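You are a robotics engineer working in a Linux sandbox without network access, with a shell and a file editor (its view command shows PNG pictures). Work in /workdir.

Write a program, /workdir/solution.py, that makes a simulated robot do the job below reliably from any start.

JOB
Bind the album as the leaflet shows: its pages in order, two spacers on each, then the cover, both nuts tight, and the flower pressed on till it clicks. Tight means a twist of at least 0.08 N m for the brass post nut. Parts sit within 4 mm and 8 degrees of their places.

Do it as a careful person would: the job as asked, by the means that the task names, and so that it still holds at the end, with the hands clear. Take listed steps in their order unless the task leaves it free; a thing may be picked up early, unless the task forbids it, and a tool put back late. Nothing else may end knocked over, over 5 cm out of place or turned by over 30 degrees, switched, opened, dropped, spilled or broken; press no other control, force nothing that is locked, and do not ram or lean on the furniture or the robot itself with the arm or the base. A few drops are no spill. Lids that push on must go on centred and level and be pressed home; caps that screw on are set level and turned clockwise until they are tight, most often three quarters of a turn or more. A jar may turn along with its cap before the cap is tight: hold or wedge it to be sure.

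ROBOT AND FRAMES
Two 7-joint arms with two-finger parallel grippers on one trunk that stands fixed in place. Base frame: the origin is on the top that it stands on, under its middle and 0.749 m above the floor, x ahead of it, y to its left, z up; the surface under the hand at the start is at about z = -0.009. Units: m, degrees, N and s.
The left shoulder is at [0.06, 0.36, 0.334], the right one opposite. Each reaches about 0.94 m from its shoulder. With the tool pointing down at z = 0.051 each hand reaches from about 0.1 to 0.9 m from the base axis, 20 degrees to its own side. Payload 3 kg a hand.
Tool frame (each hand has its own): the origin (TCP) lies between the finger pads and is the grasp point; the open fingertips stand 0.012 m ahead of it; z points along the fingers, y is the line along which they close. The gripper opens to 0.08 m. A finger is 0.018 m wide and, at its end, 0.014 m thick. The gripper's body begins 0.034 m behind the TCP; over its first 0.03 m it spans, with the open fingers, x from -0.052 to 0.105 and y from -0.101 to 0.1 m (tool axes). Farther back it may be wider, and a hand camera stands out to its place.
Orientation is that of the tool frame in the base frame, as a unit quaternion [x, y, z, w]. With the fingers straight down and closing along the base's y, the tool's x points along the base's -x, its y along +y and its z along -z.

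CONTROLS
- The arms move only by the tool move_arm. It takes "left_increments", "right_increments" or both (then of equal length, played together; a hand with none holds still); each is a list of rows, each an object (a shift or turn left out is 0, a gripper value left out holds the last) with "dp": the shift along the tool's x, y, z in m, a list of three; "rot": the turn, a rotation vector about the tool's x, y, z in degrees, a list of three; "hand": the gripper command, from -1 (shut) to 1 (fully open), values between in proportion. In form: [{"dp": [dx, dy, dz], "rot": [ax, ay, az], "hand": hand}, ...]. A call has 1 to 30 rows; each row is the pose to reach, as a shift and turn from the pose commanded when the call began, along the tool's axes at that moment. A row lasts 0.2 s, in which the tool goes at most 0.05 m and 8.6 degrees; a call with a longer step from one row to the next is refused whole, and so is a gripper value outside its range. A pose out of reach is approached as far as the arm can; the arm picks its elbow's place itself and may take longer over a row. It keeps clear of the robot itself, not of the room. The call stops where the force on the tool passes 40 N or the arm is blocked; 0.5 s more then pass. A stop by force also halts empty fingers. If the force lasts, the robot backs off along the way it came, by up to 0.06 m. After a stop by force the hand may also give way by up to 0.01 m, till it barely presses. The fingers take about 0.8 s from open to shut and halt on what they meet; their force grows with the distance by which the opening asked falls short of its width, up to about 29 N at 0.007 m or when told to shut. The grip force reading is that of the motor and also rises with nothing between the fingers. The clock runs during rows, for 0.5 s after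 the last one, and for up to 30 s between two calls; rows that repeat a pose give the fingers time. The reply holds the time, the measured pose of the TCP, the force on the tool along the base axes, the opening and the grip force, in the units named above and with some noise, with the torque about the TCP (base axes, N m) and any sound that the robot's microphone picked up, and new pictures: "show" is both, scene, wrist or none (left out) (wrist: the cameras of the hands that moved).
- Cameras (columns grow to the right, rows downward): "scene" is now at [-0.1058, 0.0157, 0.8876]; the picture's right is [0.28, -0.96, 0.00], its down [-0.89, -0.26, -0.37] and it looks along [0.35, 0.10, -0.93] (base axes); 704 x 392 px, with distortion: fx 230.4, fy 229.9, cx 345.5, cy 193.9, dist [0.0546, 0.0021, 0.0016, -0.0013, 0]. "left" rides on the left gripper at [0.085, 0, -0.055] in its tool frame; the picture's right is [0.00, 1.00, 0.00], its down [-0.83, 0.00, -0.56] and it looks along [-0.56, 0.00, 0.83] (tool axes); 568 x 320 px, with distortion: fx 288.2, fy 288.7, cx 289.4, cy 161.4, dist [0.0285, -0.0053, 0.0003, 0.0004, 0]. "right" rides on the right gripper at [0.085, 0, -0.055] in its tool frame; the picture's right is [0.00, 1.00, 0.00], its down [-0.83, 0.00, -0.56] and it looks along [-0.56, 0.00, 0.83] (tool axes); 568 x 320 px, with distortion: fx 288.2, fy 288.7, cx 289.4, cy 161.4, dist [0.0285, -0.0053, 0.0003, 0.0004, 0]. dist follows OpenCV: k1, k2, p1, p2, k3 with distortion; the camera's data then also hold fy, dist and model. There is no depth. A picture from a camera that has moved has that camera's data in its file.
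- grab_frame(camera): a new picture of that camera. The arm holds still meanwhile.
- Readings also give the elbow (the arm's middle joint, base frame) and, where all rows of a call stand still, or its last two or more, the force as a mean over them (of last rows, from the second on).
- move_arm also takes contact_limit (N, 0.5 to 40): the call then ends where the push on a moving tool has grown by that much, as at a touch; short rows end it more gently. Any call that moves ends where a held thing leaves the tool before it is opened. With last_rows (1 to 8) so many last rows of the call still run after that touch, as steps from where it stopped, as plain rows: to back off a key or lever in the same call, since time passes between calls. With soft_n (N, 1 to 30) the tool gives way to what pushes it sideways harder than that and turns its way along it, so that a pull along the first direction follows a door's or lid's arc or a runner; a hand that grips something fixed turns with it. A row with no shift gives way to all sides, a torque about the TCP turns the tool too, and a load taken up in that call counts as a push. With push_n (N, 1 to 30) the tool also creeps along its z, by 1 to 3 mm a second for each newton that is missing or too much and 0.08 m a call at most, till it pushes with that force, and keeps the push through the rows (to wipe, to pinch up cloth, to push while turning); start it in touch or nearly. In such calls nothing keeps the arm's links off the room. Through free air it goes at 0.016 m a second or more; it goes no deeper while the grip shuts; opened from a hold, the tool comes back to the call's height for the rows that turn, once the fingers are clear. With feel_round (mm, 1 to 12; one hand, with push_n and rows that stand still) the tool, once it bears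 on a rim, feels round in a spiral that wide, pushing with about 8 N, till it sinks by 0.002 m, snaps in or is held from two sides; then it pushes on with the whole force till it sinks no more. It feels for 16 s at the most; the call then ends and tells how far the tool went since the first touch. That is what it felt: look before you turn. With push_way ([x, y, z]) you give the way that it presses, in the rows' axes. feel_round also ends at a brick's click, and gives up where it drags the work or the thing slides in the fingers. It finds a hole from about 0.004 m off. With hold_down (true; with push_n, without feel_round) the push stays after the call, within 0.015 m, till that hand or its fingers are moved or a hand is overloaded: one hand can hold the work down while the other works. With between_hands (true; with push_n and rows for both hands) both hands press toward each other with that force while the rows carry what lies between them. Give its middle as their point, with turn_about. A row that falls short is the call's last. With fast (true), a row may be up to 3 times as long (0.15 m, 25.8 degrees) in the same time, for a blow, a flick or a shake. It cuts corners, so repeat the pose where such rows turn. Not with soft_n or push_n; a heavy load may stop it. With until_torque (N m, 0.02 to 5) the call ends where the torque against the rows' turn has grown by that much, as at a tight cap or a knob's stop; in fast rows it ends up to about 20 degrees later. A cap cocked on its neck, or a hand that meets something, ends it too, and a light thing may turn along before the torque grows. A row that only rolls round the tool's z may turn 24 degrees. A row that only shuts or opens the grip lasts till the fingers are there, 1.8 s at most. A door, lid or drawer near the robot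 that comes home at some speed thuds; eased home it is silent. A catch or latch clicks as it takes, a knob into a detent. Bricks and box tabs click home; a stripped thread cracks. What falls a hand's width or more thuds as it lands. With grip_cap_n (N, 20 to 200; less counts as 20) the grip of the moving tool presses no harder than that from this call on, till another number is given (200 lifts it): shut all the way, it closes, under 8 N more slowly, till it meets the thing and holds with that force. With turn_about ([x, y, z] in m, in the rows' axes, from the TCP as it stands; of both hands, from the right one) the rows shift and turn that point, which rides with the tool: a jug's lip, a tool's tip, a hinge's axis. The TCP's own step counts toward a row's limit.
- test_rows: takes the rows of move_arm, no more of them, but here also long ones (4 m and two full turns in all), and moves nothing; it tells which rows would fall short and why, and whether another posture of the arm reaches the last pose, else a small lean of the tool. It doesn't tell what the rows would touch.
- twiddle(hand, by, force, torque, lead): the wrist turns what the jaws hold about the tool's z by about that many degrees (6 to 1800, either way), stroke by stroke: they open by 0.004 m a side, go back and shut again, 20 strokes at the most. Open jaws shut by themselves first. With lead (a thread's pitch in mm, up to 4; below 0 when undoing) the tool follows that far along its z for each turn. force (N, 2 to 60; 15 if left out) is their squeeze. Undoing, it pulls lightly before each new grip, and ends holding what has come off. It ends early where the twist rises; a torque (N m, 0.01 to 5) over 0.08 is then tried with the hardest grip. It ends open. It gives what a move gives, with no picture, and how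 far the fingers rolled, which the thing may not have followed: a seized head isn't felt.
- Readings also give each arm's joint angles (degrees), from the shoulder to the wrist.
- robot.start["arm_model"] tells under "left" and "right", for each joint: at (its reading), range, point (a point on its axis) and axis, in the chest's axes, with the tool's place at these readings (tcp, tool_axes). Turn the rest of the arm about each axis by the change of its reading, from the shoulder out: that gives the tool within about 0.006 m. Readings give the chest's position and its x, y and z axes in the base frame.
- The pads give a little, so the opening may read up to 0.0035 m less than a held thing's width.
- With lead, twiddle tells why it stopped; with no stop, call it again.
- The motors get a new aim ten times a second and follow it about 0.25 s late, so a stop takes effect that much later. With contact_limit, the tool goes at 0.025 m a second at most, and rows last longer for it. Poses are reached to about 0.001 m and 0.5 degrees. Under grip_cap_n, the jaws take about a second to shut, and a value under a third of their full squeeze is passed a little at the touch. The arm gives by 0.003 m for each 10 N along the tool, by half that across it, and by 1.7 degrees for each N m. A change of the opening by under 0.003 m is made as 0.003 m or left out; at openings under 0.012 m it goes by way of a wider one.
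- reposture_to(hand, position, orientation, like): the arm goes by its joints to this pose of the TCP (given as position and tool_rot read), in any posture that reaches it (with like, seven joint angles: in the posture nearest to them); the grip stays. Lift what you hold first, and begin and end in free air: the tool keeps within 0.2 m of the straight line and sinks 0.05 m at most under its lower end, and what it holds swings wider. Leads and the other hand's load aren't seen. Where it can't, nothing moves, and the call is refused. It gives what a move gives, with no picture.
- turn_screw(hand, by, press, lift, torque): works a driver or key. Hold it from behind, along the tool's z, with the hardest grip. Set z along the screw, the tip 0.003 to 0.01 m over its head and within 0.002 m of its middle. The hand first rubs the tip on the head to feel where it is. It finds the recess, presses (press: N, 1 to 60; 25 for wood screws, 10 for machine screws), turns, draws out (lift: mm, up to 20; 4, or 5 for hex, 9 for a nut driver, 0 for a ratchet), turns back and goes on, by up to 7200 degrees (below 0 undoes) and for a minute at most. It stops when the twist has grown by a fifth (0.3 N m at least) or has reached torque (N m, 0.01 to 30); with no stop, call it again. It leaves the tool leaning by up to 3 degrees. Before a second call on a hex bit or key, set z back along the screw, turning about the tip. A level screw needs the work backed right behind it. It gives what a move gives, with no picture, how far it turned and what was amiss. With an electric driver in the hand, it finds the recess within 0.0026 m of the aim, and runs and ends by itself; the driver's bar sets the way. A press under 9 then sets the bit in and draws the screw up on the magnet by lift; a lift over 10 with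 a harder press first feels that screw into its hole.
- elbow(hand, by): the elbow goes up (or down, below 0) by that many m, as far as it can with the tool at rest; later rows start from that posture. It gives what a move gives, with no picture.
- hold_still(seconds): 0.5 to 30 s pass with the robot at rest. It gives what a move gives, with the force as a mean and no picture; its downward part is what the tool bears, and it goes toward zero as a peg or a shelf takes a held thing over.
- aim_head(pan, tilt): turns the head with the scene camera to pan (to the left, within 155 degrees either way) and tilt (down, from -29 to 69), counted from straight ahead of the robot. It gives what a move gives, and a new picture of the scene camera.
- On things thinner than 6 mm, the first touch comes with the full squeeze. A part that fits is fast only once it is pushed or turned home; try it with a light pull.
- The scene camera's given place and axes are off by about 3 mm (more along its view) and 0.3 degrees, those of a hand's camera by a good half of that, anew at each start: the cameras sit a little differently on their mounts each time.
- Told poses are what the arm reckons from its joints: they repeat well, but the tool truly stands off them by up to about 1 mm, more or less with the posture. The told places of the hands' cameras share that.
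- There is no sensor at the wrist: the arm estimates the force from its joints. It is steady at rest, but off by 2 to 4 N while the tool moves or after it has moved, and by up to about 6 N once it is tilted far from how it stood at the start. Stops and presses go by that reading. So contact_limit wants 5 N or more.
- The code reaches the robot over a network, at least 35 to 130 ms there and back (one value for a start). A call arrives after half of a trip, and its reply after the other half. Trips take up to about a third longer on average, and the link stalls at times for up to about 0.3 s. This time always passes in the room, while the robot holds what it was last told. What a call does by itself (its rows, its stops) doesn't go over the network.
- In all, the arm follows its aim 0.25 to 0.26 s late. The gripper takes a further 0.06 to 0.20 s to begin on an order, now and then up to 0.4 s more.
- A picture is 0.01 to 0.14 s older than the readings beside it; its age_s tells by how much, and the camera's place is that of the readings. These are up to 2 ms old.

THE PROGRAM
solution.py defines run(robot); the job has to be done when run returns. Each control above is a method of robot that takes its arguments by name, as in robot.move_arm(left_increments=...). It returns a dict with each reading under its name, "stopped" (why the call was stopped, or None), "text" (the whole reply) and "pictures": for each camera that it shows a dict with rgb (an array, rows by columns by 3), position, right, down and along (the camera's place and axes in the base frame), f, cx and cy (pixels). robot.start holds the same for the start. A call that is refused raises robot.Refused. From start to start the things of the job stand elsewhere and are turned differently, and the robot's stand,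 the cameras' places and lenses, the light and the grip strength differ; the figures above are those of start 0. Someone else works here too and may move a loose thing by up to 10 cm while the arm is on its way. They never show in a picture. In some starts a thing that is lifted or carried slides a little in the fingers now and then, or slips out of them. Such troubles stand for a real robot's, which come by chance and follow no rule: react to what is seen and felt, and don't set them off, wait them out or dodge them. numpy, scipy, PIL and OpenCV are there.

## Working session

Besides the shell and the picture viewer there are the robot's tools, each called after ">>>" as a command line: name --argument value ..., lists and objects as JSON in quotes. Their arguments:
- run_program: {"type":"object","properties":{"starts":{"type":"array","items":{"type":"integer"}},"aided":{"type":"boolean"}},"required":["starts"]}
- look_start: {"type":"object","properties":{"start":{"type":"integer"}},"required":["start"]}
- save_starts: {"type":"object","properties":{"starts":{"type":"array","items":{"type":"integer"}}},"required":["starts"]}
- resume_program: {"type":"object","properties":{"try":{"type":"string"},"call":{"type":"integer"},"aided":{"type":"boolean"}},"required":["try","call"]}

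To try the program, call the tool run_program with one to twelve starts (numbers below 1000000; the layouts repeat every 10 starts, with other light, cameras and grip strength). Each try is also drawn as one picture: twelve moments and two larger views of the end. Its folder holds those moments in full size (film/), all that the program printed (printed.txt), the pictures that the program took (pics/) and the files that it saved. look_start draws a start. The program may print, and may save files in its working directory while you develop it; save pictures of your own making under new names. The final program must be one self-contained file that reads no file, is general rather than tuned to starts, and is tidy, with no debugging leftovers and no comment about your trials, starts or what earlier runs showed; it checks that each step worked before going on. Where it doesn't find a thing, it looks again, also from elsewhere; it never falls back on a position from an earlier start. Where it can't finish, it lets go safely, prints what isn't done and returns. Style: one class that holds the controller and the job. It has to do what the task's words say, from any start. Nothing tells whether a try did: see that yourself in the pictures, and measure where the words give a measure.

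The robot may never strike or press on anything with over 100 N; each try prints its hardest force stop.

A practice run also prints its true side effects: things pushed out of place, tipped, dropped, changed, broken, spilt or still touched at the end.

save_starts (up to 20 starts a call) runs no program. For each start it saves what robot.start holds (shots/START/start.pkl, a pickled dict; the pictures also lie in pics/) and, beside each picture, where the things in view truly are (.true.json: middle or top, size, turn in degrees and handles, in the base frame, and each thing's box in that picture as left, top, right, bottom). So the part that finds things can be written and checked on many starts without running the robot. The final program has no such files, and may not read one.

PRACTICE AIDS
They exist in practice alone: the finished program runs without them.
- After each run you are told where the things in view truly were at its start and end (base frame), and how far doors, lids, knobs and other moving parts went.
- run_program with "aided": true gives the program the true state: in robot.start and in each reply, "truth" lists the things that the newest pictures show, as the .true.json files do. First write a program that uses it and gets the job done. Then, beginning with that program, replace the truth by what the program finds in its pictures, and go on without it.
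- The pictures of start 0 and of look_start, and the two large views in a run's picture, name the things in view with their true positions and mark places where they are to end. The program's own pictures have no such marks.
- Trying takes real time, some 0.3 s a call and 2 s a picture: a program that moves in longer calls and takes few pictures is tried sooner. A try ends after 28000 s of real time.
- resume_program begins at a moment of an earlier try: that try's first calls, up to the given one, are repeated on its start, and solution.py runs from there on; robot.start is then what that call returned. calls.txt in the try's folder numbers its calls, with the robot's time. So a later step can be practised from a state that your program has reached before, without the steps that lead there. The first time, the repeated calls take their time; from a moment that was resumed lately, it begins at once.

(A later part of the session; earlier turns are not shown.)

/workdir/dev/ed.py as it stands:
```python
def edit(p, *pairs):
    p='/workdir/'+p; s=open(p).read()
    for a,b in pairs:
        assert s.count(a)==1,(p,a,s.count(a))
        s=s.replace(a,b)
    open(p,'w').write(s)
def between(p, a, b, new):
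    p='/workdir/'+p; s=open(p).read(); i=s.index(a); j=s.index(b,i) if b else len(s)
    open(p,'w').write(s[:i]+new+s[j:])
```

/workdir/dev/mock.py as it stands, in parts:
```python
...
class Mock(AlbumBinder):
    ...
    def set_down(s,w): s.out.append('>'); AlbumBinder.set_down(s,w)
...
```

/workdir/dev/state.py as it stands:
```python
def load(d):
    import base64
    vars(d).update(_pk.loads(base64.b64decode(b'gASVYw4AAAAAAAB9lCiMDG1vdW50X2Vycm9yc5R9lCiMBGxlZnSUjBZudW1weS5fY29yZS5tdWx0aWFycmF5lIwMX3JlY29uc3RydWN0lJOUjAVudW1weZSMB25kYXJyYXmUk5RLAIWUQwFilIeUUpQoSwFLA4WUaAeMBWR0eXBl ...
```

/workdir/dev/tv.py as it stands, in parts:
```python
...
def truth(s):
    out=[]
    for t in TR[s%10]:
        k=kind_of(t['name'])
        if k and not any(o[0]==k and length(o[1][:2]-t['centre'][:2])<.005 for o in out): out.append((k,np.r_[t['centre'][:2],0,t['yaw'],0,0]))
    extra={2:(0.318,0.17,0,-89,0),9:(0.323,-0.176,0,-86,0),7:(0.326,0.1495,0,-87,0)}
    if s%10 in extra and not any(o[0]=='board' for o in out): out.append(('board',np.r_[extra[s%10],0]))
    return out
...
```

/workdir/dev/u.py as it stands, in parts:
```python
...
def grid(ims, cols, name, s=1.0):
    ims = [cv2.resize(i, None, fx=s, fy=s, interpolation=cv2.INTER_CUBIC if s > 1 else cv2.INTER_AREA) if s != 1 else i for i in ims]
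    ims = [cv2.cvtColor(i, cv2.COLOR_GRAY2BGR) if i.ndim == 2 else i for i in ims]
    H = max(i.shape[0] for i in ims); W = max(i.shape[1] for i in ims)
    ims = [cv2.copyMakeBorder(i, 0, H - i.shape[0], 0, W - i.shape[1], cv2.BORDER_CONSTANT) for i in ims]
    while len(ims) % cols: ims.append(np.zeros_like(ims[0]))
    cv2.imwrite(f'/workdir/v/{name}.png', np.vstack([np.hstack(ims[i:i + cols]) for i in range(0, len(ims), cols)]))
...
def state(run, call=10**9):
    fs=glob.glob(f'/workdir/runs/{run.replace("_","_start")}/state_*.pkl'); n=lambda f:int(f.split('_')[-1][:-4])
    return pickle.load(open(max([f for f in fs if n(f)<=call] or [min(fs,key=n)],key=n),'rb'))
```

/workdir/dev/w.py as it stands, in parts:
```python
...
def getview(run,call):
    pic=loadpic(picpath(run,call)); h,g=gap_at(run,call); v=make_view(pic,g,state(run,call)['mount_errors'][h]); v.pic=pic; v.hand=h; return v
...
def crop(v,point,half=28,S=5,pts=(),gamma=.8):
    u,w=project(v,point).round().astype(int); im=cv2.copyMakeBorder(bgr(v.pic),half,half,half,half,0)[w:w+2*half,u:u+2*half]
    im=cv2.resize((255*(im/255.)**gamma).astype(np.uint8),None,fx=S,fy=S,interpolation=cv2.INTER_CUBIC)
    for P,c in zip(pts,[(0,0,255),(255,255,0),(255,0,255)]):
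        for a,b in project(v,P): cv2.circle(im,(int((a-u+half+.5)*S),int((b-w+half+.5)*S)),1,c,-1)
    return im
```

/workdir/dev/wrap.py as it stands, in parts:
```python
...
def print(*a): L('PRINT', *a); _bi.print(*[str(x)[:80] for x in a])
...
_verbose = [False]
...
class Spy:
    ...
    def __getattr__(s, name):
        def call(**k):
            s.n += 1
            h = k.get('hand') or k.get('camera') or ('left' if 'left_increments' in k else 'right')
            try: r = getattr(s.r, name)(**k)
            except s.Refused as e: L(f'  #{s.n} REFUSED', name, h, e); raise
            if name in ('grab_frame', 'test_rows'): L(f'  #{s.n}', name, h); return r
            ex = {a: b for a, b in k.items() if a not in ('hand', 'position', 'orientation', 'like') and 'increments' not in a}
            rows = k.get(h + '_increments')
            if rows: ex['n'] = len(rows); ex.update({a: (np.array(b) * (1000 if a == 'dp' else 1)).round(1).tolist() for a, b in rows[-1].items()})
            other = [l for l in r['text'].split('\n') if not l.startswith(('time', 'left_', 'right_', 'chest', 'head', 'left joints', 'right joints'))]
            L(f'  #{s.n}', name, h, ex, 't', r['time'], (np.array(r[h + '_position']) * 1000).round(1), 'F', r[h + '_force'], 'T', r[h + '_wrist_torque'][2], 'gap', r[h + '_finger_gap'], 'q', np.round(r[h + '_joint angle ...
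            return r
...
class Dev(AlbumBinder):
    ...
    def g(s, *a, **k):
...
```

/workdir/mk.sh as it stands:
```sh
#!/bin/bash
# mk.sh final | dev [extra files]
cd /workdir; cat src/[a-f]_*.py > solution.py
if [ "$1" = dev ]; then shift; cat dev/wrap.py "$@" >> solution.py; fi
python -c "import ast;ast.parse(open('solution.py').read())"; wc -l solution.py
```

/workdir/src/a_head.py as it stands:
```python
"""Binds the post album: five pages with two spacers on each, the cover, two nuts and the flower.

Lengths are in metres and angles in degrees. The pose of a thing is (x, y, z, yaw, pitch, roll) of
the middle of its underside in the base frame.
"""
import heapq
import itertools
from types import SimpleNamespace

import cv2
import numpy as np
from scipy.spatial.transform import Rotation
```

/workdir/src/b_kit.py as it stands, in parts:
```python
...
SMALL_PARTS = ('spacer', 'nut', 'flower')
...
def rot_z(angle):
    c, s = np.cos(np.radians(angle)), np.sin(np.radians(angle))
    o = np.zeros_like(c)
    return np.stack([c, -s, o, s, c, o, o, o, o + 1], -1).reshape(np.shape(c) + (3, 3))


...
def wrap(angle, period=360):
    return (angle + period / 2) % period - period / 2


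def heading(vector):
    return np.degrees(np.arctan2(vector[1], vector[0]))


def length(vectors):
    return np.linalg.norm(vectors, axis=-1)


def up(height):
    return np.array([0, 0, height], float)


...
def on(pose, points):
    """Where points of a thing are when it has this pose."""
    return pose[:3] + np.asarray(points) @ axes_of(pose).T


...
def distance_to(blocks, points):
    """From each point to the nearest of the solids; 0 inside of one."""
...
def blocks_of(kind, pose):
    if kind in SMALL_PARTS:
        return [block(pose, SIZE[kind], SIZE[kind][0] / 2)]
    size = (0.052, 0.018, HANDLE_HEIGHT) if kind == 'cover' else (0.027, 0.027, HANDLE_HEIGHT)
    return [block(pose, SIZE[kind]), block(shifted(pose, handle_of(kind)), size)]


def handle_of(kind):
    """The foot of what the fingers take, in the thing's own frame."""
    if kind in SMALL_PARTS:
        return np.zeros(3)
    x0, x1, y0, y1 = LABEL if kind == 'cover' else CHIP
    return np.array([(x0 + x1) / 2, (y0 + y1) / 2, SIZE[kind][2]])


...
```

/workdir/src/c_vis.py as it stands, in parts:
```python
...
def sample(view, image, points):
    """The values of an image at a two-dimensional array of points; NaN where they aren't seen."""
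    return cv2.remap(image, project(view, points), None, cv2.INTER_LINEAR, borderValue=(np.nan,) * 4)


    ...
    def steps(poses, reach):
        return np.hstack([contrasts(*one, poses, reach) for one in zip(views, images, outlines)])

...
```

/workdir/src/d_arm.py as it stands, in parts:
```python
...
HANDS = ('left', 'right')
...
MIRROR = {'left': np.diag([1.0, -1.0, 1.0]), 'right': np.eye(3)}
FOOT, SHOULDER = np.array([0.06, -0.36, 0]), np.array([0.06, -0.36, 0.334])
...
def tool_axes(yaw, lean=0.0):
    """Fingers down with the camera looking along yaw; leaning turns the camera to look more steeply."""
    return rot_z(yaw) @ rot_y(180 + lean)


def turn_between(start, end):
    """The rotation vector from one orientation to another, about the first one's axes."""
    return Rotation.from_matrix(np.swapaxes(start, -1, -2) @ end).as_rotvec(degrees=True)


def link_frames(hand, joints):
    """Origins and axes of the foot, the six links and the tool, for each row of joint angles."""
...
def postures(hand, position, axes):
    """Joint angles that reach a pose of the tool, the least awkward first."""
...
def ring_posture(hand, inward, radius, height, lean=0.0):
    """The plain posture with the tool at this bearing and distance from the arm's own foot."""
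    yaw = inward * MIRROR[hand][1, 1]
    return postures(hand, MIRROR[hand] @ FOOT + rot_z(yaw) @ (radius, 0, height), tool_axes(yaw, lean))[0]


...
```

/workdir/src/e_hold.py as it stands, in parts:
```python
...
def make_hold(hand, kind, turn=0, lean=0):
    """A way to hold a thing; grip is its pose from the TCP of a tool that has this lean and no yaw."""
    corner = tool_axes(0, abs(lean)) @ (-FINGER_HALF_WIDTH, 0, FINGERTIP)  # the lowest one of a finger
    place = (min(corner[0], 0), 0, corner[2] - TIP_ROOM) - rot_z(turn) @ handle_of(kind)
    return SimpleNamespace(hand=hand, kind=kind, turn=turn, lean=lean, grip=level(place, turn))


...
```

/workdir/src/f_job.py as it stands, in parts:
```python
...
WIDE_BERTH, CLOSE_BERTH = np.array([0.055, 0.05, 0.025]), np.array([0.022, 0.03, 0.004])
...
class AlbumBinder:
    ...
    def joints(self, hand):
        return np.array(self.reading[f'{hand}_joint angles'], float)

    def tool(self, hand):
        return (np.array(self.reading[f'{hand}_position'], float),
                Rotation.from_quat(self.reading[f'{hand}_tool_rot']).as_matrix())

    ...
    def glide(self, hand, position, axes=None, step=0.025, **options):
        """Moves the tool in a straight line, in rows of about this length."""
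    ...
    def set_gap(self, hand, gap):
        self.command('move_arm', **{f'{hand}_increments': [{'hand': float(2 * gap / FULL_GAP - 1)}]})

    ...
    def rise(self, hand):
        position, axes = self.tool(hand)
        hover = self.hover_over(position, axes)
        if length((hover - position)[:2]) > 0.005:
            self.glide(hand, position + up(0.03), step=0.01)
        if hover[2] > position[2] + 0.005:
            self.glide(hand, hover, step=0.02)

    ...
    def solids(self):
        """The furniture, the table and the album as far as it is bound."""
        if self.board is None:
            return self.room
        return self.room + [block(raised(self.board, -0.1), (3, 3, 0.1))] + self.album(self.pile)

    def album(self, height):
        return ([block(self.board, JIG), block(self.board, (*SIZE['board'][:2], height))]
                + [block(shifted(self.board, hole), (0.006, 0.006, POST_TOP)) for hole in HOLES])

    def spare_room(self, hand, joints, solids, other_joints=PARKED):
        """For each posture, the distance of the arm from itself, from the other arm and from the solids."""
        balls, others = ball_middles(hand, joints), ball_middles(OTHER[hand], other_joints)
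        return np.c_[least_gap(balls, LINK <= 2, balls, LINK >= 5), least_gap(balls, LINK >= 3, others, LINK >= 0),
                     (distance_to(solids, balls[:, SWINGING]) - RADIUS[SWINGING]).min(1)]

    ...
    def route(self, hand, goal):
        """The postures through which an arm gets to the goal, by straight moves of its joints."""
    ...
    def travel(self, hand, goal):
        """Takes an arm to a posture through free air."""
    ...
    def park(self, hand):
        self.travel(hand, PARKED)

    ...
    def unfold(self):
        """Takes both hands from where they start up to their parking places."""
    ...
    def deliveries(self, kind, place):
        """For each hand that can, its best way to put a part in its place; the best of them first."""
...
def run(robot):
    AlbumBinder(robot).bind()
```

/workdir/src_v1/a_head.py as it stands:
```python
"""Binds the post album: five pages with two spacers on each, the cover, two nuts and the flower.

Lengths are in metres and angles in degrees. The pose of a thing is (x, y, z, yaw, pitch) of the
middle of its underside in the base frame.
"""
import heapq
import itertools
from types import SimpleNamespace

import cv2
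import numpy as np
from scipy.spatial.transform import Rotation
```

View /workdir/v/a.png

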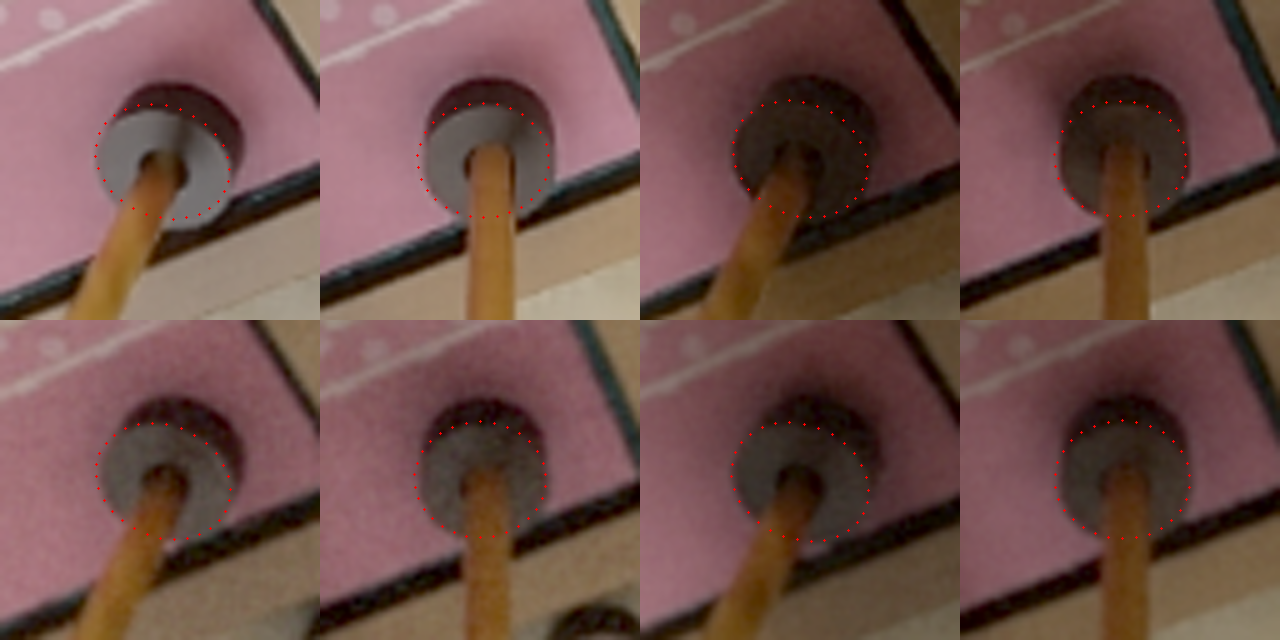

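```bash
cd /workdir/dev; cat > stats.py <<'E'
import sys,glob,re,numpy as np,collections
np.set_printoptions(suppress=True,linewidth=200,precision=2)
seat=collections.defaultdict(list); tries=collections.defaultdict(list); tw=[]; depth=collections.defaultdict(list)
for f in sorted(sum((glob.glob(f'/workdir/runs/{r}*/log.txt') for r in sys.argv[1:]),[])):
    ctx=None; kind=None; n=0; tight=False; run=f.split('/')[-2]
    for l in open(f):
        if l.startswith(('ADD','END')):
            if n: tries[kind].append((n,run[-2:]))
            kind=l.split()[1]; kind='page' if kind in('pink','yellow','green','blue','orange') else kind; n=0; tight=False
        if l[0].isupper(): ctx=l.split()[0]; n+=ctx=='SET_ON'; tight|=ctx=='TIGHTEN_NUT'
        if 'set_on ->' in l: depth[kind].append(float(l.split()[-1])*1000)
        if ctx=='FIND_SEATED' and l.startswith('   fit'):
            d=np.array(re.search(r' d \[(.*?)\]',l).group(1).split(),float); m=re.search(r'sup (\S+)/(\S+) vis (\S+) med (\S+)',l)
            seat[kind+'T'*tight].append(np.r_[np.hypot(*d[:2]),d[2],[float(x) for x in m.groups()]]); ctx=None
for k,v in tries.items(): print(k,len(v),[x for x in v if x[0]>1], np.percentile(depth[k],[0,5,25,50,100]))
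for k,v in seat.items():
    v=np.array(v); print(k,len(v)); 
    for i,nm in enumerate('xy z sup.1 sup.4'.split()): print('   ',nm,np.percentile(v[:,i],[0,5,15,50,85,95,100]))
E
python stats.py 015; for r in 30 31 35 39 38; do grep -E "twiddle|fit nut" ../runs/015_start$r/log.txt | grep -A1 twiddle | grep -v "^--" | sed -E "s/.*twiddle (\w+) .*'by': ([0-9]+).* t \S+ (\[[^]]*\]).*TEXT (.*)/\1 \2 \3 \4/; s/.* d (\[[^]]*\]).*/     \1/; s/  */ /g" | cut -c1-110 | paste - - ; done | head -24
```

```text
page 37 [(5, '36'), (4, '36')] [-0.16  0.18  5.49  6.17  7.62]
spacer 75 [(2, '30'), (2, '30'), (2, '31'), (7, '34'), (2, '35'), (2, '35'), (6, '36'), (2, '36'), (2, '36'), (2, '36'), (2, '38')] [0.59 0.9  5.85 6.3  7.3 ]
cover 5 [] [5.46 5.63 6.31 6.35 6.79]
nut 9 [] [0.5  0.74 1.1  1.4  1.79]
flower 4 [] [3.1  3.14 3.32 3.45 4.  ]
page 61
    xy [ 0.02  0.17  0.43  0.91  3.41  5.97 11.68]
    z [-3.07 -2.5  -0.98  0.16  1.98  2.7   5.27]
    sup.1 [0.   0.   0.   0.99 1.   1.   1.  ]
    sup.4 [0.   0.   0.   0.89 0.98 1.   1.  ]
spacer 94
    xy [0.12 0.27 0.59 1.4  2.28 3.24 8.35]
    z [-4.85 -2.72 -1.52  0.1   6.92  8.89  9.69]
    sup.1 [0.48 0.63 0.8  0.93 0.97 1.   1.  ]
    sup.4 [0.2  0.3  0.73 0.87 0.92 0.95 0.98]
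cover 5
    xy [0.2  0.2  0.21 0.31 0.83 0.99 1.07]
    z [-1.56 -1.54 -1.51 -1.46 -0.11  1.21  1.87]
    sup.1 [0.88 0.89 0.91 0.93 0.95 0.96 0.96]
    sup.4 [0.84 0.85 0.86 0.9  0.94 0.95 0.96]
nut 19
    xy [ 0.21  0.84  1.56  2.37 10.22 16.13 21.52]
    z [-17.93 -12.19  -4.94   0.59   2.25   2.42   2.89]
    sup.1 [0.1  0.12 0.14 0.98 1.   1.   1.  ]
    sup.4 [0.07 0.08 0.08 0.92 1.   1.   1.  ]
nutT 10
    xy [0.47 0.7  1.11 1.43 2.24 2.62 2.66]
    z [0.06 0.21 0.45 1.39 2.5  3.06 3.41]
    sup.1 [1. 1. 1. 1. 1. 1. 1.]
    sup.4 [0.93 0.94 0.97 1.   1.   1.   1.  ]
flower 6
    xy [0.8  0.94 1.21 2.42 3.28 3.3  3.3 ]
    z [-5.15 -5.   -4.71  1.82  2.56  2.73  2.81]
    sup.1 [0.5  0.51 0.52 0.97 0.98 0.98 0.98]
    sup.4 [0.18 0.18 0.2  0.96 0.98 0.98 0.98]
right 300 [276.3 188.7 77.3] fingers rolled: 300.0 | strokes: 2 	 [ 0.72 1.68 2.37 -0. 0. 0. ]
right 1800 [275.9 188.8 77. ] fingers rolled: 1210.0 | strokes: 7 	right 1800 [275.8 188.7 76.8] fingers rolled: 260.0 | strokes: 4 | stopped: the twist at the wrist rose to the
 [-0.52 1.49 2.07 -0. 0. 0. ]	right 300 [223.5 182.8 77.3] fingers rolled: 300.0 | strokes: 3 
 [ 0.01 0.21 2.09 -0. 0. 0. ]	right 1800 [224.8 183. 77. ] fingers rolled: 1030.0 | strokes: 7 
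right 1800 [223.9 182.6 76.4] fingers rolled: 441.0 | strokes: 5 | stopped: the twist at the wrist rose to the	 [-0.44 0.16 2.25 -0. 0. 0. ]
left 300 [371.5 -15.3 71.2] fingers rolled: 300.0 | strokes: 3 	 [-0.86 1.57 1.22 0. 0. 0. ]
left 1800 [371.2 -15.8 70.5] fingers rolled: 1110.0 | strokes: 7 	left 1800 [371.5 -15.5 69. ] fingers rolled: 364.0 | strokes: 5 | stopped: the twist at the wrist rose to the 
 [-0.72 0.67 1.31 0. 0. 0. ]	left 300 [318.9 -12.2 70.6] fingers rolled: 300.0 | strokes: 3 
 [-0.5 2.01 2.18 0. 0. 0. ]	left 1800 [319.1 -12.1 72.3] fingers rolled: 1120.0 | strokes: 7 
left 1800 [319. -12.5 71.1] fingers rolled: 364.0 | strokes: 5 | stopped: the twist at the wrist rose to the t	 [-0.65 1.47 1.47 0. 0. 0. ]
left 300 [373.3 5.6 72.1] fingers rolled: 300.0 | strokes: 3 	 [-0.91 0.1 1.08 0. 0. 0. ]
left 1800 [372.2 6.1 72.1] fingers rolled: 1110.0 | strokes: 7 	left 1800 [372. 5.3 72.4] fingers rolled: 389.0 | strokes: 5 | stopped: the twist at the wrist rose to the tor
 [-0.93 -0.96 0.86 0. 0. 0. ]	right 300 [321. 5. 71.9] fingers rolled: 300.0 | strokes: 3 
 [-0.54 -2.31 2.89 0. 0. 0. ]	right 1800 [321.8 5.1 71.1] fingers rolled: 1050.0 | strokes: 7 
right 1800 [322. 5.3 70. ] fingers rolled: 441.0 | strokes: 5 | stopped: the twist at the wrist rose to the to	 [ 0.32 -2.64 3.41 0. 0. 0. ]
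right 1800 [322.1 6.1 70.4] fingers rolled: 2.0 | strokes: 2 | stopped: the twist at the wrist rose to the tor	 [ 0.23 -1.42 2.64 0. 0. 0. ]
right 300 [ 345.3 -123.5 70.7] stops so far: 1, the hardest at 40 N | fingers rolled: 300.0 | strokes: 3 	 [-0.06 -1.94 0.44 -0. 0. 0. ]
right 1800 [ 344.9 -122.6 70.1] stops so far: 1, the hardest at 40 N | fingers rolled: 1070.0 | strokes: 7 	right 1800 [ 344.9 -123.2 69. ] stops so far: 1, the hardest at 40 N | fingers rolled: 415.0 | strokes: 5 | st
 [-0.47 -1.32 0.06 -0. 0. 0. ]	right 300 [ 291.6 -124.8 71.6] stops so far: 1, the hardest at 40 N | fingers rolled: 300.0 | strokes: 2 
 [-1.46 -0.86 0.59 0. 0. 0. ]	right 1800 [ 292.1 -126.5 69.3] stops so far: 1, the hardest at 40 N | fingers rolled: 1210.0 | strokes: 7 
right 1800 [ 292.2 -128. 68.2] stops so far: 1, the hardest at 40 N | fingers rolled: 276.0 | strokes: 4 | sto	 [-1.4 -2.17 0.54 0. 0. 0. ]
right 300 [366.8 -99.2 78.9] fingers rolled: 300.0 | strokes: 3 	 [ 1.25 -0.16 0.81 0. 0. 0. ]
right 1800 [366.9 -99.5 76.8] fingers rolled: 1070.0 | strokes: 7 	right 1800 [367.2 -99.4 75.4] fingers rolled: 415.0 | strokes: 5 | stopped: the twist at the wrist rose to the
 [1.3 0.55 0.4 0. 0. 0. ]	
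```

```bash
cd /workdir/dev; cat > w10.py <<'E'
from w import *
import tv
for L in range(10):
    out=[]
    for k,p in tv.truth(L):
        if k in('board','leaflet'): continue
        h=on(p,handle_of(k))
        for hand in HANDS:
            d=(h-MIRROR[hand]@FOOT)[:2]; r=length(d)
            if r<0.165: out.append(f'{k}@{hand[0]} r{r*1000:.0f} b{heading(d)*MIRROR[hand][1,1]:.0f}')
        if length(h[:2])<.16: out.append(f'{k}@mast {h[:2]*1000}')
    print(L,out)
E
OMP_NUM_THREADS=1 python w10.py; for r in 36 38 46; do grep -A20 "SURVEY cpu" ../runs/015_start$r/log.txt | head -21 | grep -E "thing (spacer|nut) \[ ?1[0-9][0-9]\."; done
```

```text
0 ['blue@l r148 b-83', 'spacer@mast [140.  38.]', 'spacer@r r159 b27', 'spacer@l r162 b-7']
1 []
2 ['spacer@mast [134.  38.]', 'spacer@mast [ 73. -14.]']
3 ['flower@r r141 b51', 'spacer@l r137 b50', 'spacer@mast [ 91. 117.]', 'spacer@l r147 b19']
4 ['yellow@l r114 b-13', 'nut@l r137 b25']
5 ['spacer@mast [100. -35.]', 'nut@r r162 b-62', 'spacer@r r117 b-23']
6 ['yellow@l r133 b-24', 'spacer@l r111 b46']
7 ['yellow@l r143 b17', 'spacer@mast [109. -64.]', 'spacer@mast [130. -21.]']
8 ['nut@r r106 b-23']
9 ['spacer@r r152 b-71']
    thing nut [161.6    2.4   -1.44   0.     0.     0.  ] 1.00
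    thing spacer [137.22 277.98  -1.44   0.     0.     0.  ] 1.00
    thing nut [ 158.21 -400.62   -2.74    0.      0.      0.  ] 1.00
    thing spacer [ 147.07 -502.06   -2.74    0.      0.      0.  ] 1.00
    thing nut [161.68   4.05  -9.49   0.     0.     0.  ] 0.98
    thing spacer [184.93 629.46  -9.49   0.     0.     0.  ] 0.77
```

```bash
cd /workdir; cat > dev/x1.py <<'E'
def experiment(d):
    import re
    _verbose[0]=False
    d.unfold(); out=[]
    for h in HANDS: d.set_gap(h,.03)
    def probe(hand, foot, b, yaw, lean):
        s=MIRROR[foot][1,1]; F=MIRROR[foot]@FOOT; A=tool_axes((b+yaw)*s,lean); p0,A0=d.tool(hand)
        rot=turn_between(A0,A).tolist(); rs=[.2,.18]+list(np.arange(28)*-.0025+.15); zs=[.15]+[.008]*29
        rows=[{'dp':((F+rot_z(b*s)@(r,0,z)-p0)@A0).tolist(),'rot':rot} for r,z in zip(rs,zs)]
        try: t=d.robot.test_rows(**{hand+'_increments':rows})
        except d.robot.Refused as e: t={'text':str(e)}
        out.append((hand,foot,b,yaw,lean,d.joints(hand),{k:v for k,v in t.items() if k!='pictures'}))
    for b in (-60,-23,0,25,46):
        d.travel('right',ring_posture('right',b,.3,.2,35))
        for yaw in (-25,0,25):
            for lean in (30,38,46,53,60,68): probe('right','right',b,yaw,lean)
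    d.park('right')
    for b in (46,25,0,-23):
        for yaw,leans in ((0,(0,15,28,45)),(180,(0,-15,-25)),(30,(15,28,45))):
            q=postures('left',FOOT+rot_z(b)@(.2,0,.15),tool_axes(b+yaw,leans[1]))
            if len(q): q=q[(d.spare_room('left',q,d.solids())>WIDE_BERTH).all(1)]
            if not len(q): L('none',b,yaw); continue
            try: d.travel('left',q[0])
            except (RuntimeError,d.robot.Refused) as e: L('fail',b,yaw,e); continue
            for lean in leans: probe('left','right',b,yaw,lean)
    _pk.dump(out,open('probe.pkl','wb'))
E
python - <<'E'
import sys; sys.path.insert(0,'dev')
from ed import *
edit('dev/wrap.py',("L(f'  #{s.n} REFUSED', name, h, e)","L(f'  #{s.n} REFUSED', name, h, np.round(k.get('like', [])), np.round(k.get('position', []), 3), e)"),
("if not l.startswith(('time',","if not l.startswith(('stops so far', 'time',"))
E
./mk.sh dev dev/x1.py
```

```text
1404 solution.py
```

>>> run_program --starts '[8]' --aided true

```text
start 8: the program ran to its end; ended at 57 s after 121 calls; force stops 0; side effects: none; picture: runs/016_start8/film.png
truly, at the start (base frame, m): pink album page middle [0.482, 0.176, 0.005], turned 55.0 degrees; yellow album page middle [0.072, -0.156, 0.005], turned 3.0 degrees; brown spacer middle [0.482, -0.16, 0.004], turned -119.0 degrees; green album page middle [0.383, -0.48, 0.005], turned 155.0 degrees; blue album page middle [0.259, 0.082, 0.005], turned 1.0 degrees; orange album page middle [0.279, 0.288, 0.005], turned 153.0 degrees; brown spacer middle [0.49, -0.209, 0.004], turned 86.0 degrees; teal front cover middle [0.36, -0.328, 0.005], turned -9.0 degrees; brass post nut middle [0.273, -0.556, 0.005], turned -175.0 degrees; white flower middle [0.393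, -0.624, 0.004], turned -59.0 degrees; album leaflet middle [0.615, -0.165, 0.133], turned -88.0 degrees; teal back board middle [0.342, -0.152, 0.037], turned -88.0 degrees
truly, at the end (base frame, m): pink album page middle [0.482, 0.176, 0.005], turned 55.0 degrees; yellow album page middle [0.072, -0.156, 0.005], turned 3.0 degrees; green album page middle [0.383, -0.48, 0.005], turned 155.0 degrees; blue album page middle [0.259, 0.082, 0.005], turned 1.0 degrees; orange album page middle [0.279, 0.288, 0.005], turned 153.0 degrees; teal front cover middle [0.36, -0.328, 0.005], turned -9.0 degrees; brass post nut middle [0.158, -0.401, 0.005], turned -71.0 degrees; white flower middle [0.393, -0.624, 0.004], turned -59.0 degrees; teal back board middle [0.342, -0.152, 0.037], turned -88.0 degrees; brass corner cap middle [0.277, -0.713, 0.005], turned -88.0 degrees; brass corner cap middle [0.332, -0.711, 0.005], turned -88.0 degrees; brass corner cap middle [0.387, -0.709, 0.005], turned -88.0 degrees; album leaflet middle [0.615, -0.165, 0.133], turned -88.0 degrees; brass corner cap middle [0.442, -0.707, 0.005], turned -88.0 degrees; white glazed frame middle [0.367, -0.864, 0.006], turned -87.0 degrees
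```

```bash
cd /workdir; grep -E "none|fail|REFUSED" runs/016_start8/log.txt | head; python - <<'E'
import pickle
o=pickle.load(open('runs/016_start8/probe.pkl','rb'))
for i in (9,95): print(o[i][:5],str(o[i][6])[:900])
E
```

```text
none 46 0
none 46 30
none 25 0
none 25 30
none 0 0
none 0 180
none -23 0
none -23 180
none -23 30
('right', 'right', -60, 0, 53) {'stopped': None, 'text': "right hand would fall short: row 20, 21, 22, 23, 24, 25, 26, 27, 28, 29, 30 (row 20: the arm would meet the robot's body; short by 0.004 m and 0.0 degrees; no clear posture reaches the last pose from here; it does with the tool turned by [12.0, 22.0, 17.0] degrees about the base axes)", 'right hand would fall short': "row 20, 21, 22, 23, 24, 25, 26, 27, 28, 29, 30 (row 20: the arm would meet the robot's body; short by 0.004 m and 0.0 degrees; no clear posture reaches the last pose from here; it does with the tool turned by [12.0, 22.0, 17.0] degrees about the base axes)", 'truth': [{'name': 'pink album page', 'centre': [0.482, 0.176, 0.005], 'size': [0.126, 0.086, 0.01], 'yaw': 55.0, 'tilt': 0, 'foot_top_z': [0.0, 0.01]}, {'name': 'yellow album page', 'centre': [0.072, -0.156, 0.005], 'size': [0.126, 0.086, 0.01], 'yaw': 3.0, 'tilt': 0, 'foot_top_z': [0.0, 0.01
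('left', 'right', 25, 180, -25) {'stopped': None, 'text': "left hand would fall short: row 11, 12, 13, 14, 15, 16, 17, 18, 19, 20, 21, 22, 23, 24, 25, 26, 27, 28, 29, 30 (row 11: the arm would meet the robot's body; short by 0.003 m and 0.0 degrees; no clear posture reaches the last pose from here)", 'left hand would fall short': "row 11, 12, 13, 14, 15, 16, 17, 18, 19, 20, 21, 22, 23, 24, 25, 26, 27, 28, 29, 30 (row 11: the arm would meet the robot's body; short by 0.003 m and 0.0 degrees; no clear posture reaches the last pose from here)", 'truth': [{'name': 'pink album page', 'centre': [0.482, 0.176, 0.005], 'size': [0.126, 0.086, 0.01], 'yaw': 55.0, 'tilt': 0, 'foot_top_z': [0.0, 0.01]}, {'name': 'yellow album page', 'centre': [0.072, -0.156, 0.005], 'size': [0.126, 0.086, 0.01], 'yaw': 3.0, 'tilt': 0, 'foot_top_z': [0.0, 0.01]}, {'name': 'brown spacer', 'centre': [0.482, -0.16, 0.004], 'size': [0.016, 0.015, 0.008
```

```bash
cd /workdir; cat > dev/pr.py <<'E'
import pickle,re,sys,numpy as np,collections
o=pickle.load(open('runs/016_start8/probe.pkl','rb'))
rs=[.2,.18]+list(np.arange(28)*-.0025+.15); T=collections.defaultdict(list)
for hand,foot,b,yaw,lean,q,t in o:
    m=re.search(r'\(row (\d+): (.*?); short by (\S+) m',t['text'])
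    s='ok' if not m else '%d%s'%(1000*(rs[int(m.group(1))-1]+float(m.group(3))),'' if 'body' in m.group(2) else 'J')
    k=re.search(r'turned by (\[.*?\])',t['text'])
    if k: s+=k.group(1).replace('.0','').replace(' ','')
    if m and 'no clear' not in t['text']: s+='*'
    T[hand[0],b,yaw].append(f'{lean}:{s}')
for k,v in T.items(): print(k,' '.join(v))
E
python dev/pr.py
```

```text
('r', -60, -25) 30:152 38:139 46:126[20,16,15] 53:113[20,15,17] 60:101[10,6,9] 68:86[-1,6,14]
('r', -60, 0) 30:159J 38:138 46:124[26,15,0] 53:111[12,22,17] 60:98[7,10,9] 68:ok
('r', -60, 25) 30:154 38:137 46:125[17,25,0] 53:114[17,25,0] 60:103[9,12,0] 68:89[3,11,10]
('r', -23, -25) 30:158 38:144 46:131[22,20,0] 53:120[7,24,17] 60:106[11,10,0] 68:92[5,10,10]
('r', -23, 0) 30:159J 38:143 46:130[12,28,0] 53:116[-3,25,17] 60:104[6,14,0] 68:89[1,11,10]
('r', -23, 25) 30:157 38:143 46:131[-1,30,0] 53:120[-1,30,0] 60:108[0,15,0] 68:94[-4,10,10]
('r', 0, -25) 30:161 38:147 46:134[13,27,0] 53:122[-2,25,17] 60:110[6,14,0] 68:95[1,11,10]
('r', 0, 0) 30:161 38:146 46:132[0,30,0] 53:120[0,30,0] 60:106[0,15,0] 68:91[-4,11,10]
('r', 0, 25) 30:159 38:146 46:134 53:122[-13,27,0] 60:110[-13,27,0] 68:97[-6,14,0]
('r', 25, -25) 30:163 38:150 46:136 53:125[-13,21,17] 60:112[-11,21,18] 68:98[-4,11,10]
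('r', 25, 0) 30:164 38:149 46:135[-13,27,0] 53:121[-13,27,0] 60:109[-6,14,0] 68:94[-8,8,10]
('r', 25, 25) 30:163 38:149 46:136 53:125[-23,19,0] 60:112[-23,19,0] 68:99[-11,10,0]
('r', 46, -25) 30:164 38:150 46:137 53:125[-19,15,17] 60:113[-17,16,19] 68:100[-7,8,10]
('r', 46, 0) 30:164 38:149 46:135[-22,21,0] 53:122[-22,21,0] 60:110[-11,10,0] 68:95[-10,5,10]
('r', 46, 25) 30:164 38:150 46:137 53:125[-28,10,0] 60:113[-28,10,0] 68:99[-14,5,0]
('l', 46, 180) 0:297J -15:142 -25:132
('l', 25, 180) 0:158 -15:144 -25:133
('l', 0, 30) 15:200J 28:160 45:136
```

```bash
cd /workdir; grep -E "^PICK.*lean (4|5|-)" runs/015*/log.txt | cut -c10-110 | awk '{k=$1$2$3$5$7} !s[k]++'; C=2 S=1 ./pp 015_38 996 015_36 762
```

```text
start30/log.txt:PICK right yellow turn 144 lean -15 [  59.87  198.58   -3.65 -100.36    0.      0.  ]
start30/log.txt:PICK left blue turn 240 lean 46 [ 44.07 534.01  -3.75 -38.68   0.     0.  ] cost 0.56
start30/log.txt:PICK left spacer turn 0 lean -15 [ 201.25 -288.9    -3.8   225.      0.      0.  ] co
start31/log.txt:PICK right blue turn 210 lean -15 [281.32 327.38 -10.3  -61.85   0.     0.  ] cost 0.
start31/log.txt:PICK right spacer turn 0 lean -25 [ 490.16 -331.36  -10.     90.      0.      0.  ] c
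start31/log.txt:PICK left nut turn 0 lean -15 [ 240.33 -310.03  -10.    255.      0.      0.  ] cost 
start33/log.txt:PICK left spacer turn 0 lean 46 [325.8  317.44  17.73  90.     0.     0.  ] cost 3.74
start34/log.txt:PICK left yellow turn 216 lean 53 [ 200.79  416.71   -2.9  -132.67    0.      0.  ] c
start35/log.txt:PICK left spacer turn 0 lean -15 [ 125.86 -194.66   -9.8   255.      0.      0.  ] co
start35/log.txt:PICK right spacer turn 0 lean 53 [ 168.   -404.99   -9.85  330.      0.      0.  ] co
start36/log.txt:PICK left spacer turn 0 lean -15 [448.62 429.5   -1.44   0.     0.     0.  ] cost 3.9
start36/log.txt:PICK left yellow turn 216 lean 53 [ 195.6   455.15   -1.1  -106.55    0.      0.  ] c
start36/log.txt:PICK left yellow turn 252 lean 53 [ 195.41  455.16   -1.1  -106.53    0.      0.  ] c
start36/log.txt:PICK right spacer turn 0 lean -15 [295.97 291.97  -1.12  75.     0.     0.  ] cost 0.
start36/log.txt:PICK left spacer turn 0 lean 53 [136.96 278.2   -1.12 315.     0.     0.  ] cost 0.97
start37/log.txt:PICK left yellow turn 216 lean 53 [ 240.05  326.13   -7.55 -169.68    0.      0.  ] c
start37/log.txt:PICK left yellow turn 216 lean 46 [ 239.86  326.09   -7.55 -169.68    0.      0.  ] c
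start37/log.txt:PICK left yellow turn 180 lean 46 [ 239.37  325.89   -7.55 -169.68    0.      0.  ] c
start38/log.txt:PICK left spacer turn 0 lean -15 [ 211.   -241.26   -3.2   255.      0.      0.  ] co
start38/log.txt:PICK right orange turn 0 lean -25 [280.34 288.38  -3.2  153.02   0.     0.  ] cost 1.
start38/log.txt:PICK right nut turn 0 lean 53 [ 158.47 -400.52   -3.2   345.      0.      0.  ] cost 
start39/log.txt:PICK left pink turn 90 lean -15 [489.84 184.87 -11.06 -21.77   0.     0.  ] cost 0.71
start39/log.txt:PICK left spacer turn 0 lean -15 [ 177.5  -230.13   -9.4   270.      0.      0.  ] co
start39/log.txt:PICK right flower turn 0 lean -25 [ 204.29 -541.65   -1.63  100.95    0.      0.  ] c
start42/log.txt:PICK right spacer turn 0 lean -15 [365.67 101.26  -0.25 315.     0.     0.  ] cost 2.
```

View /workdir/v/a.png

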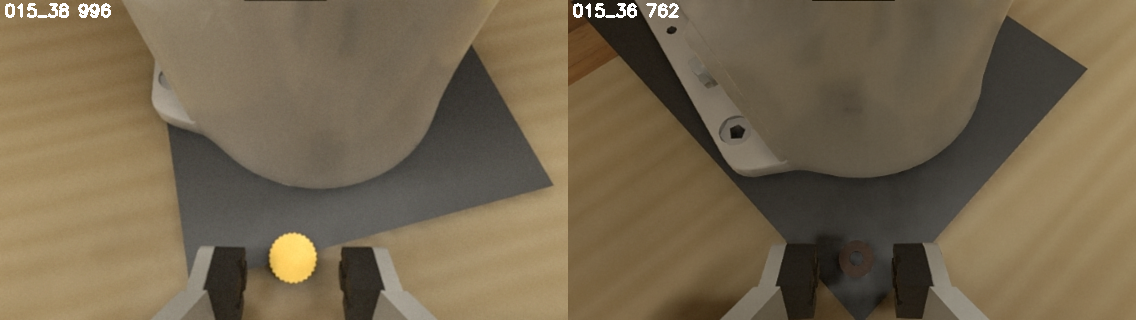

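```bash
cd /workdir/dev; cat > w9.py <<'E'
from w import *
import tv,collections
print([dict(collections.Counter(k for k,p in tv.truth(L) if k in SMALL_PARTS)) for L in range(10)])
ims=[]
run='015_46'; calls=[int(m.group(1)) for l in open('/workdir/runs/015_start46/log.txt') if (m:=re.match(r'  #(\d+) grab_frame',l))][:12]
P=np.array([.137,.278,-.001])
for c in calls:
    v=getview(run,c)
    if np.isfinite(sample(v,v.tones,P[None,None])).all(): ims.append(crop(v,P,40,4,[P[None]],.6)); print(c)
grid(ims,4,'a')
E
OMP_NUM_THREADS=1 python w9.py; grep -h "SURVEY cpu" ../runs/015*/log.txt | awk '{printf "%.4f ", $5}' | tr ' ' '\n' | uniq | tr '\n' ' '; ls ../shots | tr '\n' ' '
```

```text
[{'spacer': 10, 'nut': 2, 'flower': 1}, {'spacer': 10, 'nut': 2, 'flower': 1}, {'nut': 2, 'flower': 1, 'spacer': 10}, {'spacer': 10, 'nut': 2, 'flower': 1}, {'spacer': 10, 'nut': 2, 'flower': 1}, {'spacer': 10, 'nut': 2, 'flower': 1}, {'spacer': 10, 'nut': 2, 'flower': 1}, {'spacer': 10, 'nut': 2, 'flower': 1}, {'spacer': 10, 'nut': 2, 'flower': 1}, {'spacer': 10, 'nut': 2}]
17
19
29
-0.0038 -0.0090 -0.0058 -0.0090 0.0008 -0.0012 -0.0017 -0.0029 -0.0089 -0.0100 -0.0098 -0.0014 -0.0011 -0.0067 -0.0076 -0.0027 -0.0032 -0.0111 -0.0094 -0.0095 -0.0069 -0.0092 -0.0095 -0.0088 0 1 10 11 12 13 14 15 16 17 18 19 2 3 4 5 6 7 8 9 
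```

View /workdir/v/a.png

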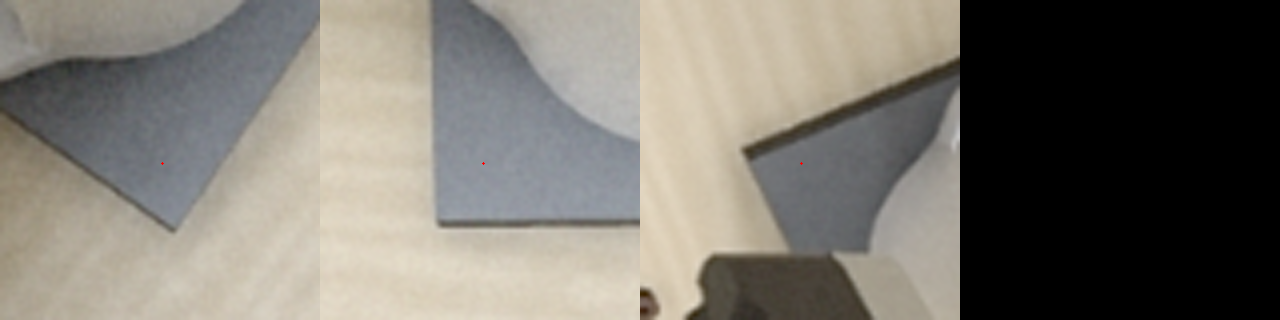

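```bash
cd /workdir/dev; cat > w11.py <<'E'
from mock import *
from u import state
m=Mock(2); st=state('015_32',203); vars(m).update(st); m.things=[t for t in m.things if t.kind!='yellow']
m.hold=make_hold('right','yellow',72,28); m.g['right']=.026; m.q['right']=np.array([53,42,16,100,28,25,104.]); m.kind='yellow'
def command(c,**k):
    q=np.array(k['like']); path=np.linspace(m.q[k['hand']],q,20); o=link_frames('right',path)[0][:,7]
    print(q.round(),np.round(k['position'],3),m.spare_room('right',path,m.solids()).min(0),'dev',length(o-np.linspace(o[0],o[-1],20)).max(),'zmin',o[:,2].min()); m.q[k['hand']]=q
m.command=command
m.set_down([d.hold for d in m.deliveries('yellow',m.steps[3][2])])
E
OMP_NUM_THREADS=1 python w11.py
```

```text
[ 53.  27.   6. 110.  13.  39.  93.] [0.377 0.202 0.159] [0.203 0.054 0.062] dev 0.005217734451457796 zmin 0.0991733830042563
[  78.   38.  -13.  103.   -8.   14. -151.] [0.358 0.313 0.146] [0.203 0.066 0.088] dev 0.01819410268603927 zmin 0.14312154157850032
[  73.   55.   -9.   78.   -6.   21. -154.] [0.398 0.382 0.106] [0.211 0.054 0.074] dev 0.004470198838537981 zmin 0.10600000000000001
```

```bash
cd /workdir; ./st 015_32 203; cat > dev/x1.py <<'E'
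def experiment(d):
    load(d); d.things=[t for t in d.things if t.kind!='yellow']; d.hold=make_hold('right','yellow',72,28)
    def rep(q):
        o,a=link_frames('right',q)
        try: d.command('reposture_to',hand='right',position=o[0,7].tolist(),like=q.tolist(),orientation=Rotation.from_matrix(a[0,7]).as_quat().tolist()); return True
        except d.robot.Refused: return False
    def travel(hand,goal):
        if np.abs(goal-d.joints(hand)).max()<3: return
        for q in d.route(hand,goal):
            path=np.linspace(d.joints(hand),q,9)
            L('leg',q.round(),d.spare_room(hand,path,d.solids(),d.joints('left')).T.round(3))
            if not rep(q):
                for k in path[1:]: rep(k)
    d.travel=travel
    d.set_down([w.hold for w in d.deliveries('yellow',d.steps[3][2])])
    del d.travel
    d.park('right')
    solids=[s for t in d.things for s in blocks_of(t.kind,t.pose)]+d.album(.02)+d.room
    hand,b=max(itertools.product(HANDS,range(-60,70,10)),key=lambda hb:distance_to(solids,(FOOT+np.array([(x,y,0) for x in (.14,.18,.22,.26,.3) for y in (-.1,-.05,0,.05,.1)])@rot_z(hb[1]).T)@MIRROR[hb[0]]).min())
    d.set_gap(hand,.03)
    for lean in (46,53,58,62,66,70):
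        d.travel(hand,ring_posture(hand,b,.22,.1,lean))
        p=MIRROR[hand]@(FOOT+rot_z(b)@(.15,0,d.table)); A=tool_axes(b*MIRROR[hand][1,1],lean)
        d.glide(hand,p+up(.05),A); d.glide(hand,p+up(.035),A,step=.003,contact_limit=7); d.glide(hand,p+up(.008),A,step=.001,contact_limit=7)
        L('LEAN',lean,(d.tool(hand)[0][2]-d.table)*1000,-(A@(-.009,0,.012))[2]*1000)
        d.rise(hand)
E
./mk.sh dev dev/state.py dev/x1.py
```

```text
1407 solution.py
```

>>> resume_program --try "015_start32" --call 215

```text
start 32: the program ran to its end; ended at 452 s after 55 calls; force stops 0; side effects: none; picture: runs/017_start32/film.png
truly, at the start (base frame, m): pink album page middle [0.419, 0.423, -0.004], turned -133.0 degrees; yellow album page middle [0.252, 0.336, -0.004], turned 9.0 degrees; green album page middle [0.351, -0.273, -0.004], turned 141.0 degrees; blue album page middle [0.256, 0.47, -0.004], turned 90.0 degrees; orange album page middle [0.11, 0.179, -0.004], turned -126.0 degrees; teal front cover middle [0.372, -0.012, -0.003], turned -83.0 degrees; brass post nut middle [0.338, -0.129, -0.003], turned 97.0 degrees; brass post nut middle [0.222, -0.208, -0.003], turned 45.0 degrees; white flower middle [0.225, -0.267, -0.004], turned -166.0 degrees; album leaflet middle [0.565, 0.097, 0.124], turned -87.0 degrees; teal back board middle [0.318, 0.17, 0.028], turned -89.0 degrees
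truly, at the end (base frame, m): pink album page middle [0.319, 0.17, 0.005], turned -88.0 degrees; yellow album page middle [0.401, 0.447, -0.004], turned -59.0 degrees; green album page middle [0.351, -0.273, -0.004], turned 141.0 degrees; brown spacer middle [0.258, -0.157, -0.005], turned 113.0 degrees; blue album page middle [0.256, 0.47, -0.004], turned 90.0 degrees; orange album page middle [0.11, 0.179, -0.004], turned -126.0 degrees; teal front cover middle [0.372, -0.012, -0.003], turned -83.0 degrees; brass post nut middle [0.338, -0.129, -0.003], turned 97.0 degrees; brass post nut middle [0.222, -0.208, -0.003], turned 45.0 degrees; white flower middle [0.225, -0.267, -0.004], turned -166.0 degrees; brass corner cap middle [0.358, -0.387, -0.003], turned -89.0 degrees; brass corner cap middle [0.303, -0.389, -0.003], turned -89.0 degrees; brass corner cap middle [0.248, -0.39, -0.003], turned -89.0 degrees; white glazed frame middle [0.337, -0.542, -0.003], turned -88.0 degrees; album leaflet middle [0.565, 0.097, 0.124], turned -87.0 degrees; teal back board middle [0.319, 0.169, 0.028], turned -89.0 degrees
```

```bash
cd /workdir; W=150 ./lg 017_32 0 12; grep -B1 LEAN runs/017_start32/log.txt | grep -v '^--' | sed -E "s/.* t [0-9.]+ //; s/TEXT.*STOP/STOP/" | cut -c1-130
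```

```text
SET_DOWN [call 0 t 351.9 cpu 0]
leg [ 65. 58. -6. 65. -4. 30. -162.] [[0.235 0.235 0.236 0.237 0.237 0.238 0.238 0.239 0.239]
 [0.056 0.06 0.064 0.069 0.073 0.076 0.08 0.084 0.089]
 [0.121 0.102 0.103 0.058 0.049 0.05 0.022 0.053 0.024]]
 #1 REFUSED rep right [ 65. 58. -6. 65. -4. 30. -162.] [0.478 0.382 0.146] it found no way there; nothing moved
 #2 rep right {} t 354.9 [369.1 379.3 140. ] F [-0.8, 0.2, 1.1] T 0.13 gap 0.0259 q [58 52 10 75 18 38 77] 
 #3 rep right {} t 356.5 [387.5 378.5 137. ] F [-1.5, -0.6, -0.2] T 0.09 gap 0.0259 q [59 52 8 74 15 36 43] 
 #4 rep right {} t 358.0 [405. 378. 135.4] F [-1.1, 0.5, 0.9] T 0.01 gap 0.0259 q [60 53 6 72 11 35 10] 
 #5 rep right {} t 359.6 [422.7 378. 135.1] F [-2.2, -0.3, 0.7] T 0.05 gap 0.0259 q [ 60 54 4 71 7 34 -24] 
 #6 rep right {} t 361.2 [438.5 377.7 136.3] F [-0.9, 0.3, -0.7] T -0.02 gap 0.0259 q [ 61 55 2 70 4 33 -59] 
 #7 rep right {} t 362.7 [453.1 379. 138.6] F [-1.3, 1.3, -0.8] T 0.09 gap 0.0259 q [ 62 56 0 68 0 32 -92] 
 #8 rep right {} t 364.3 [466.4 380.5 141.2] F [-1.7, 0.2, -0.4] T -0.01 gap 0.0259 q [ 62 58 -1 66 -5 31 -126] 
 #9 rep right {} t 365.9 [478.2 382.1 146.1] F [-1.0, -0.5, 0.0] T -0.03 gap 0.0259 q [ 64 58 -4 65 -7 30 -160] 
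leg [ 73. 55. -9. 78. -6. 21. -154.] [[0.239 0.239 0.238 0.238 0.237 0.237 0.236 0.235 0.234]
 [0.091 0.084 0.077 0.072 0.067 0.062 0.059 0.056 0.054]
 [0.025 0.031 0.038 0.044 0.05 0.056 0.062 0.068 0.074]]
 #10 rep right {} t 367.0 [398.5 381.8 106.2] F [-0.4, 0.6, 0.6] T 0.17 gap 0.0259 q [ 71 55 -7 78 -11 22 -150] 
 #11 right {n: 4, dp: [-0.1, -0.4, 75.5]} t 368.4 [421.9 407.9 39.9] F [-1.1, 0.3, -0.3] T 0.16 gap 0.0259 q [ 68 71 -4 57 -11 25 -152] 
 #12 right {cl: 9, n: 7, dp: [-12.6, -0.1, 24.3]} t 370.6 [421.7 408.8 12.8] F [0.7, 1.2, 2.0] T 0.05 gap 0.0259 q [ 68 76 -4 53 -11 25 -152] 
[ 201.2 -308.5    6.1] F [1.3, 1.7, -0.1] T 0.39 gap 0.03 q [ 19  20   0 165   0  41   0] STOP stopped in row 23 (right hand): the
LEAN 46 15.100000000000001 14.809958648555828
[ 201.3 -308.8    5.6] F [0.8, 1.1, -2.0] T 0.39 gap 0.03 q [ 19  24   1 160  -1  50   1] STOP stopped in row 23 (right hand): the
LEAN 53 14.600000000000001 14.409499868250213
[ 202.  -308.2   10.6] F [1.5, 2.5, -0.1] T 0.34 gap 0.03 q [ 18  26   1 156  -1  55   1] STOP stopped in row 18 (right hand): the
LEAN 58 19.599999999999998 13.991464036206294
[ 201.2 -308.2   16. ] F [0.7, 1.4, -0.3] T 0.42 gap 0.03 q [ 19  27   1 154   0  61   1] STOP stopped in row 13 (right hand): the
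LEAN 62 25.0 13.580187089161031
[ 201.  -308.7   19.9] F [1.9, 2.0, 0.9] T 0.38 gap 0.03 q [ 20  29   0 152   0  65   0] STOP stopped in row 9 (right hand): the f
LEAN 66 28.900000000000002 13.102748835693008
[ 201.  -308.9   24. ] F [0.3, 1.9, 0.4] T 0.47 gap 0.03 q [ 19  31   0 150   0  69   0] STOP stopped in row 5 (right hand): the f
LEAN 70 33.0 12.561475306981196
```

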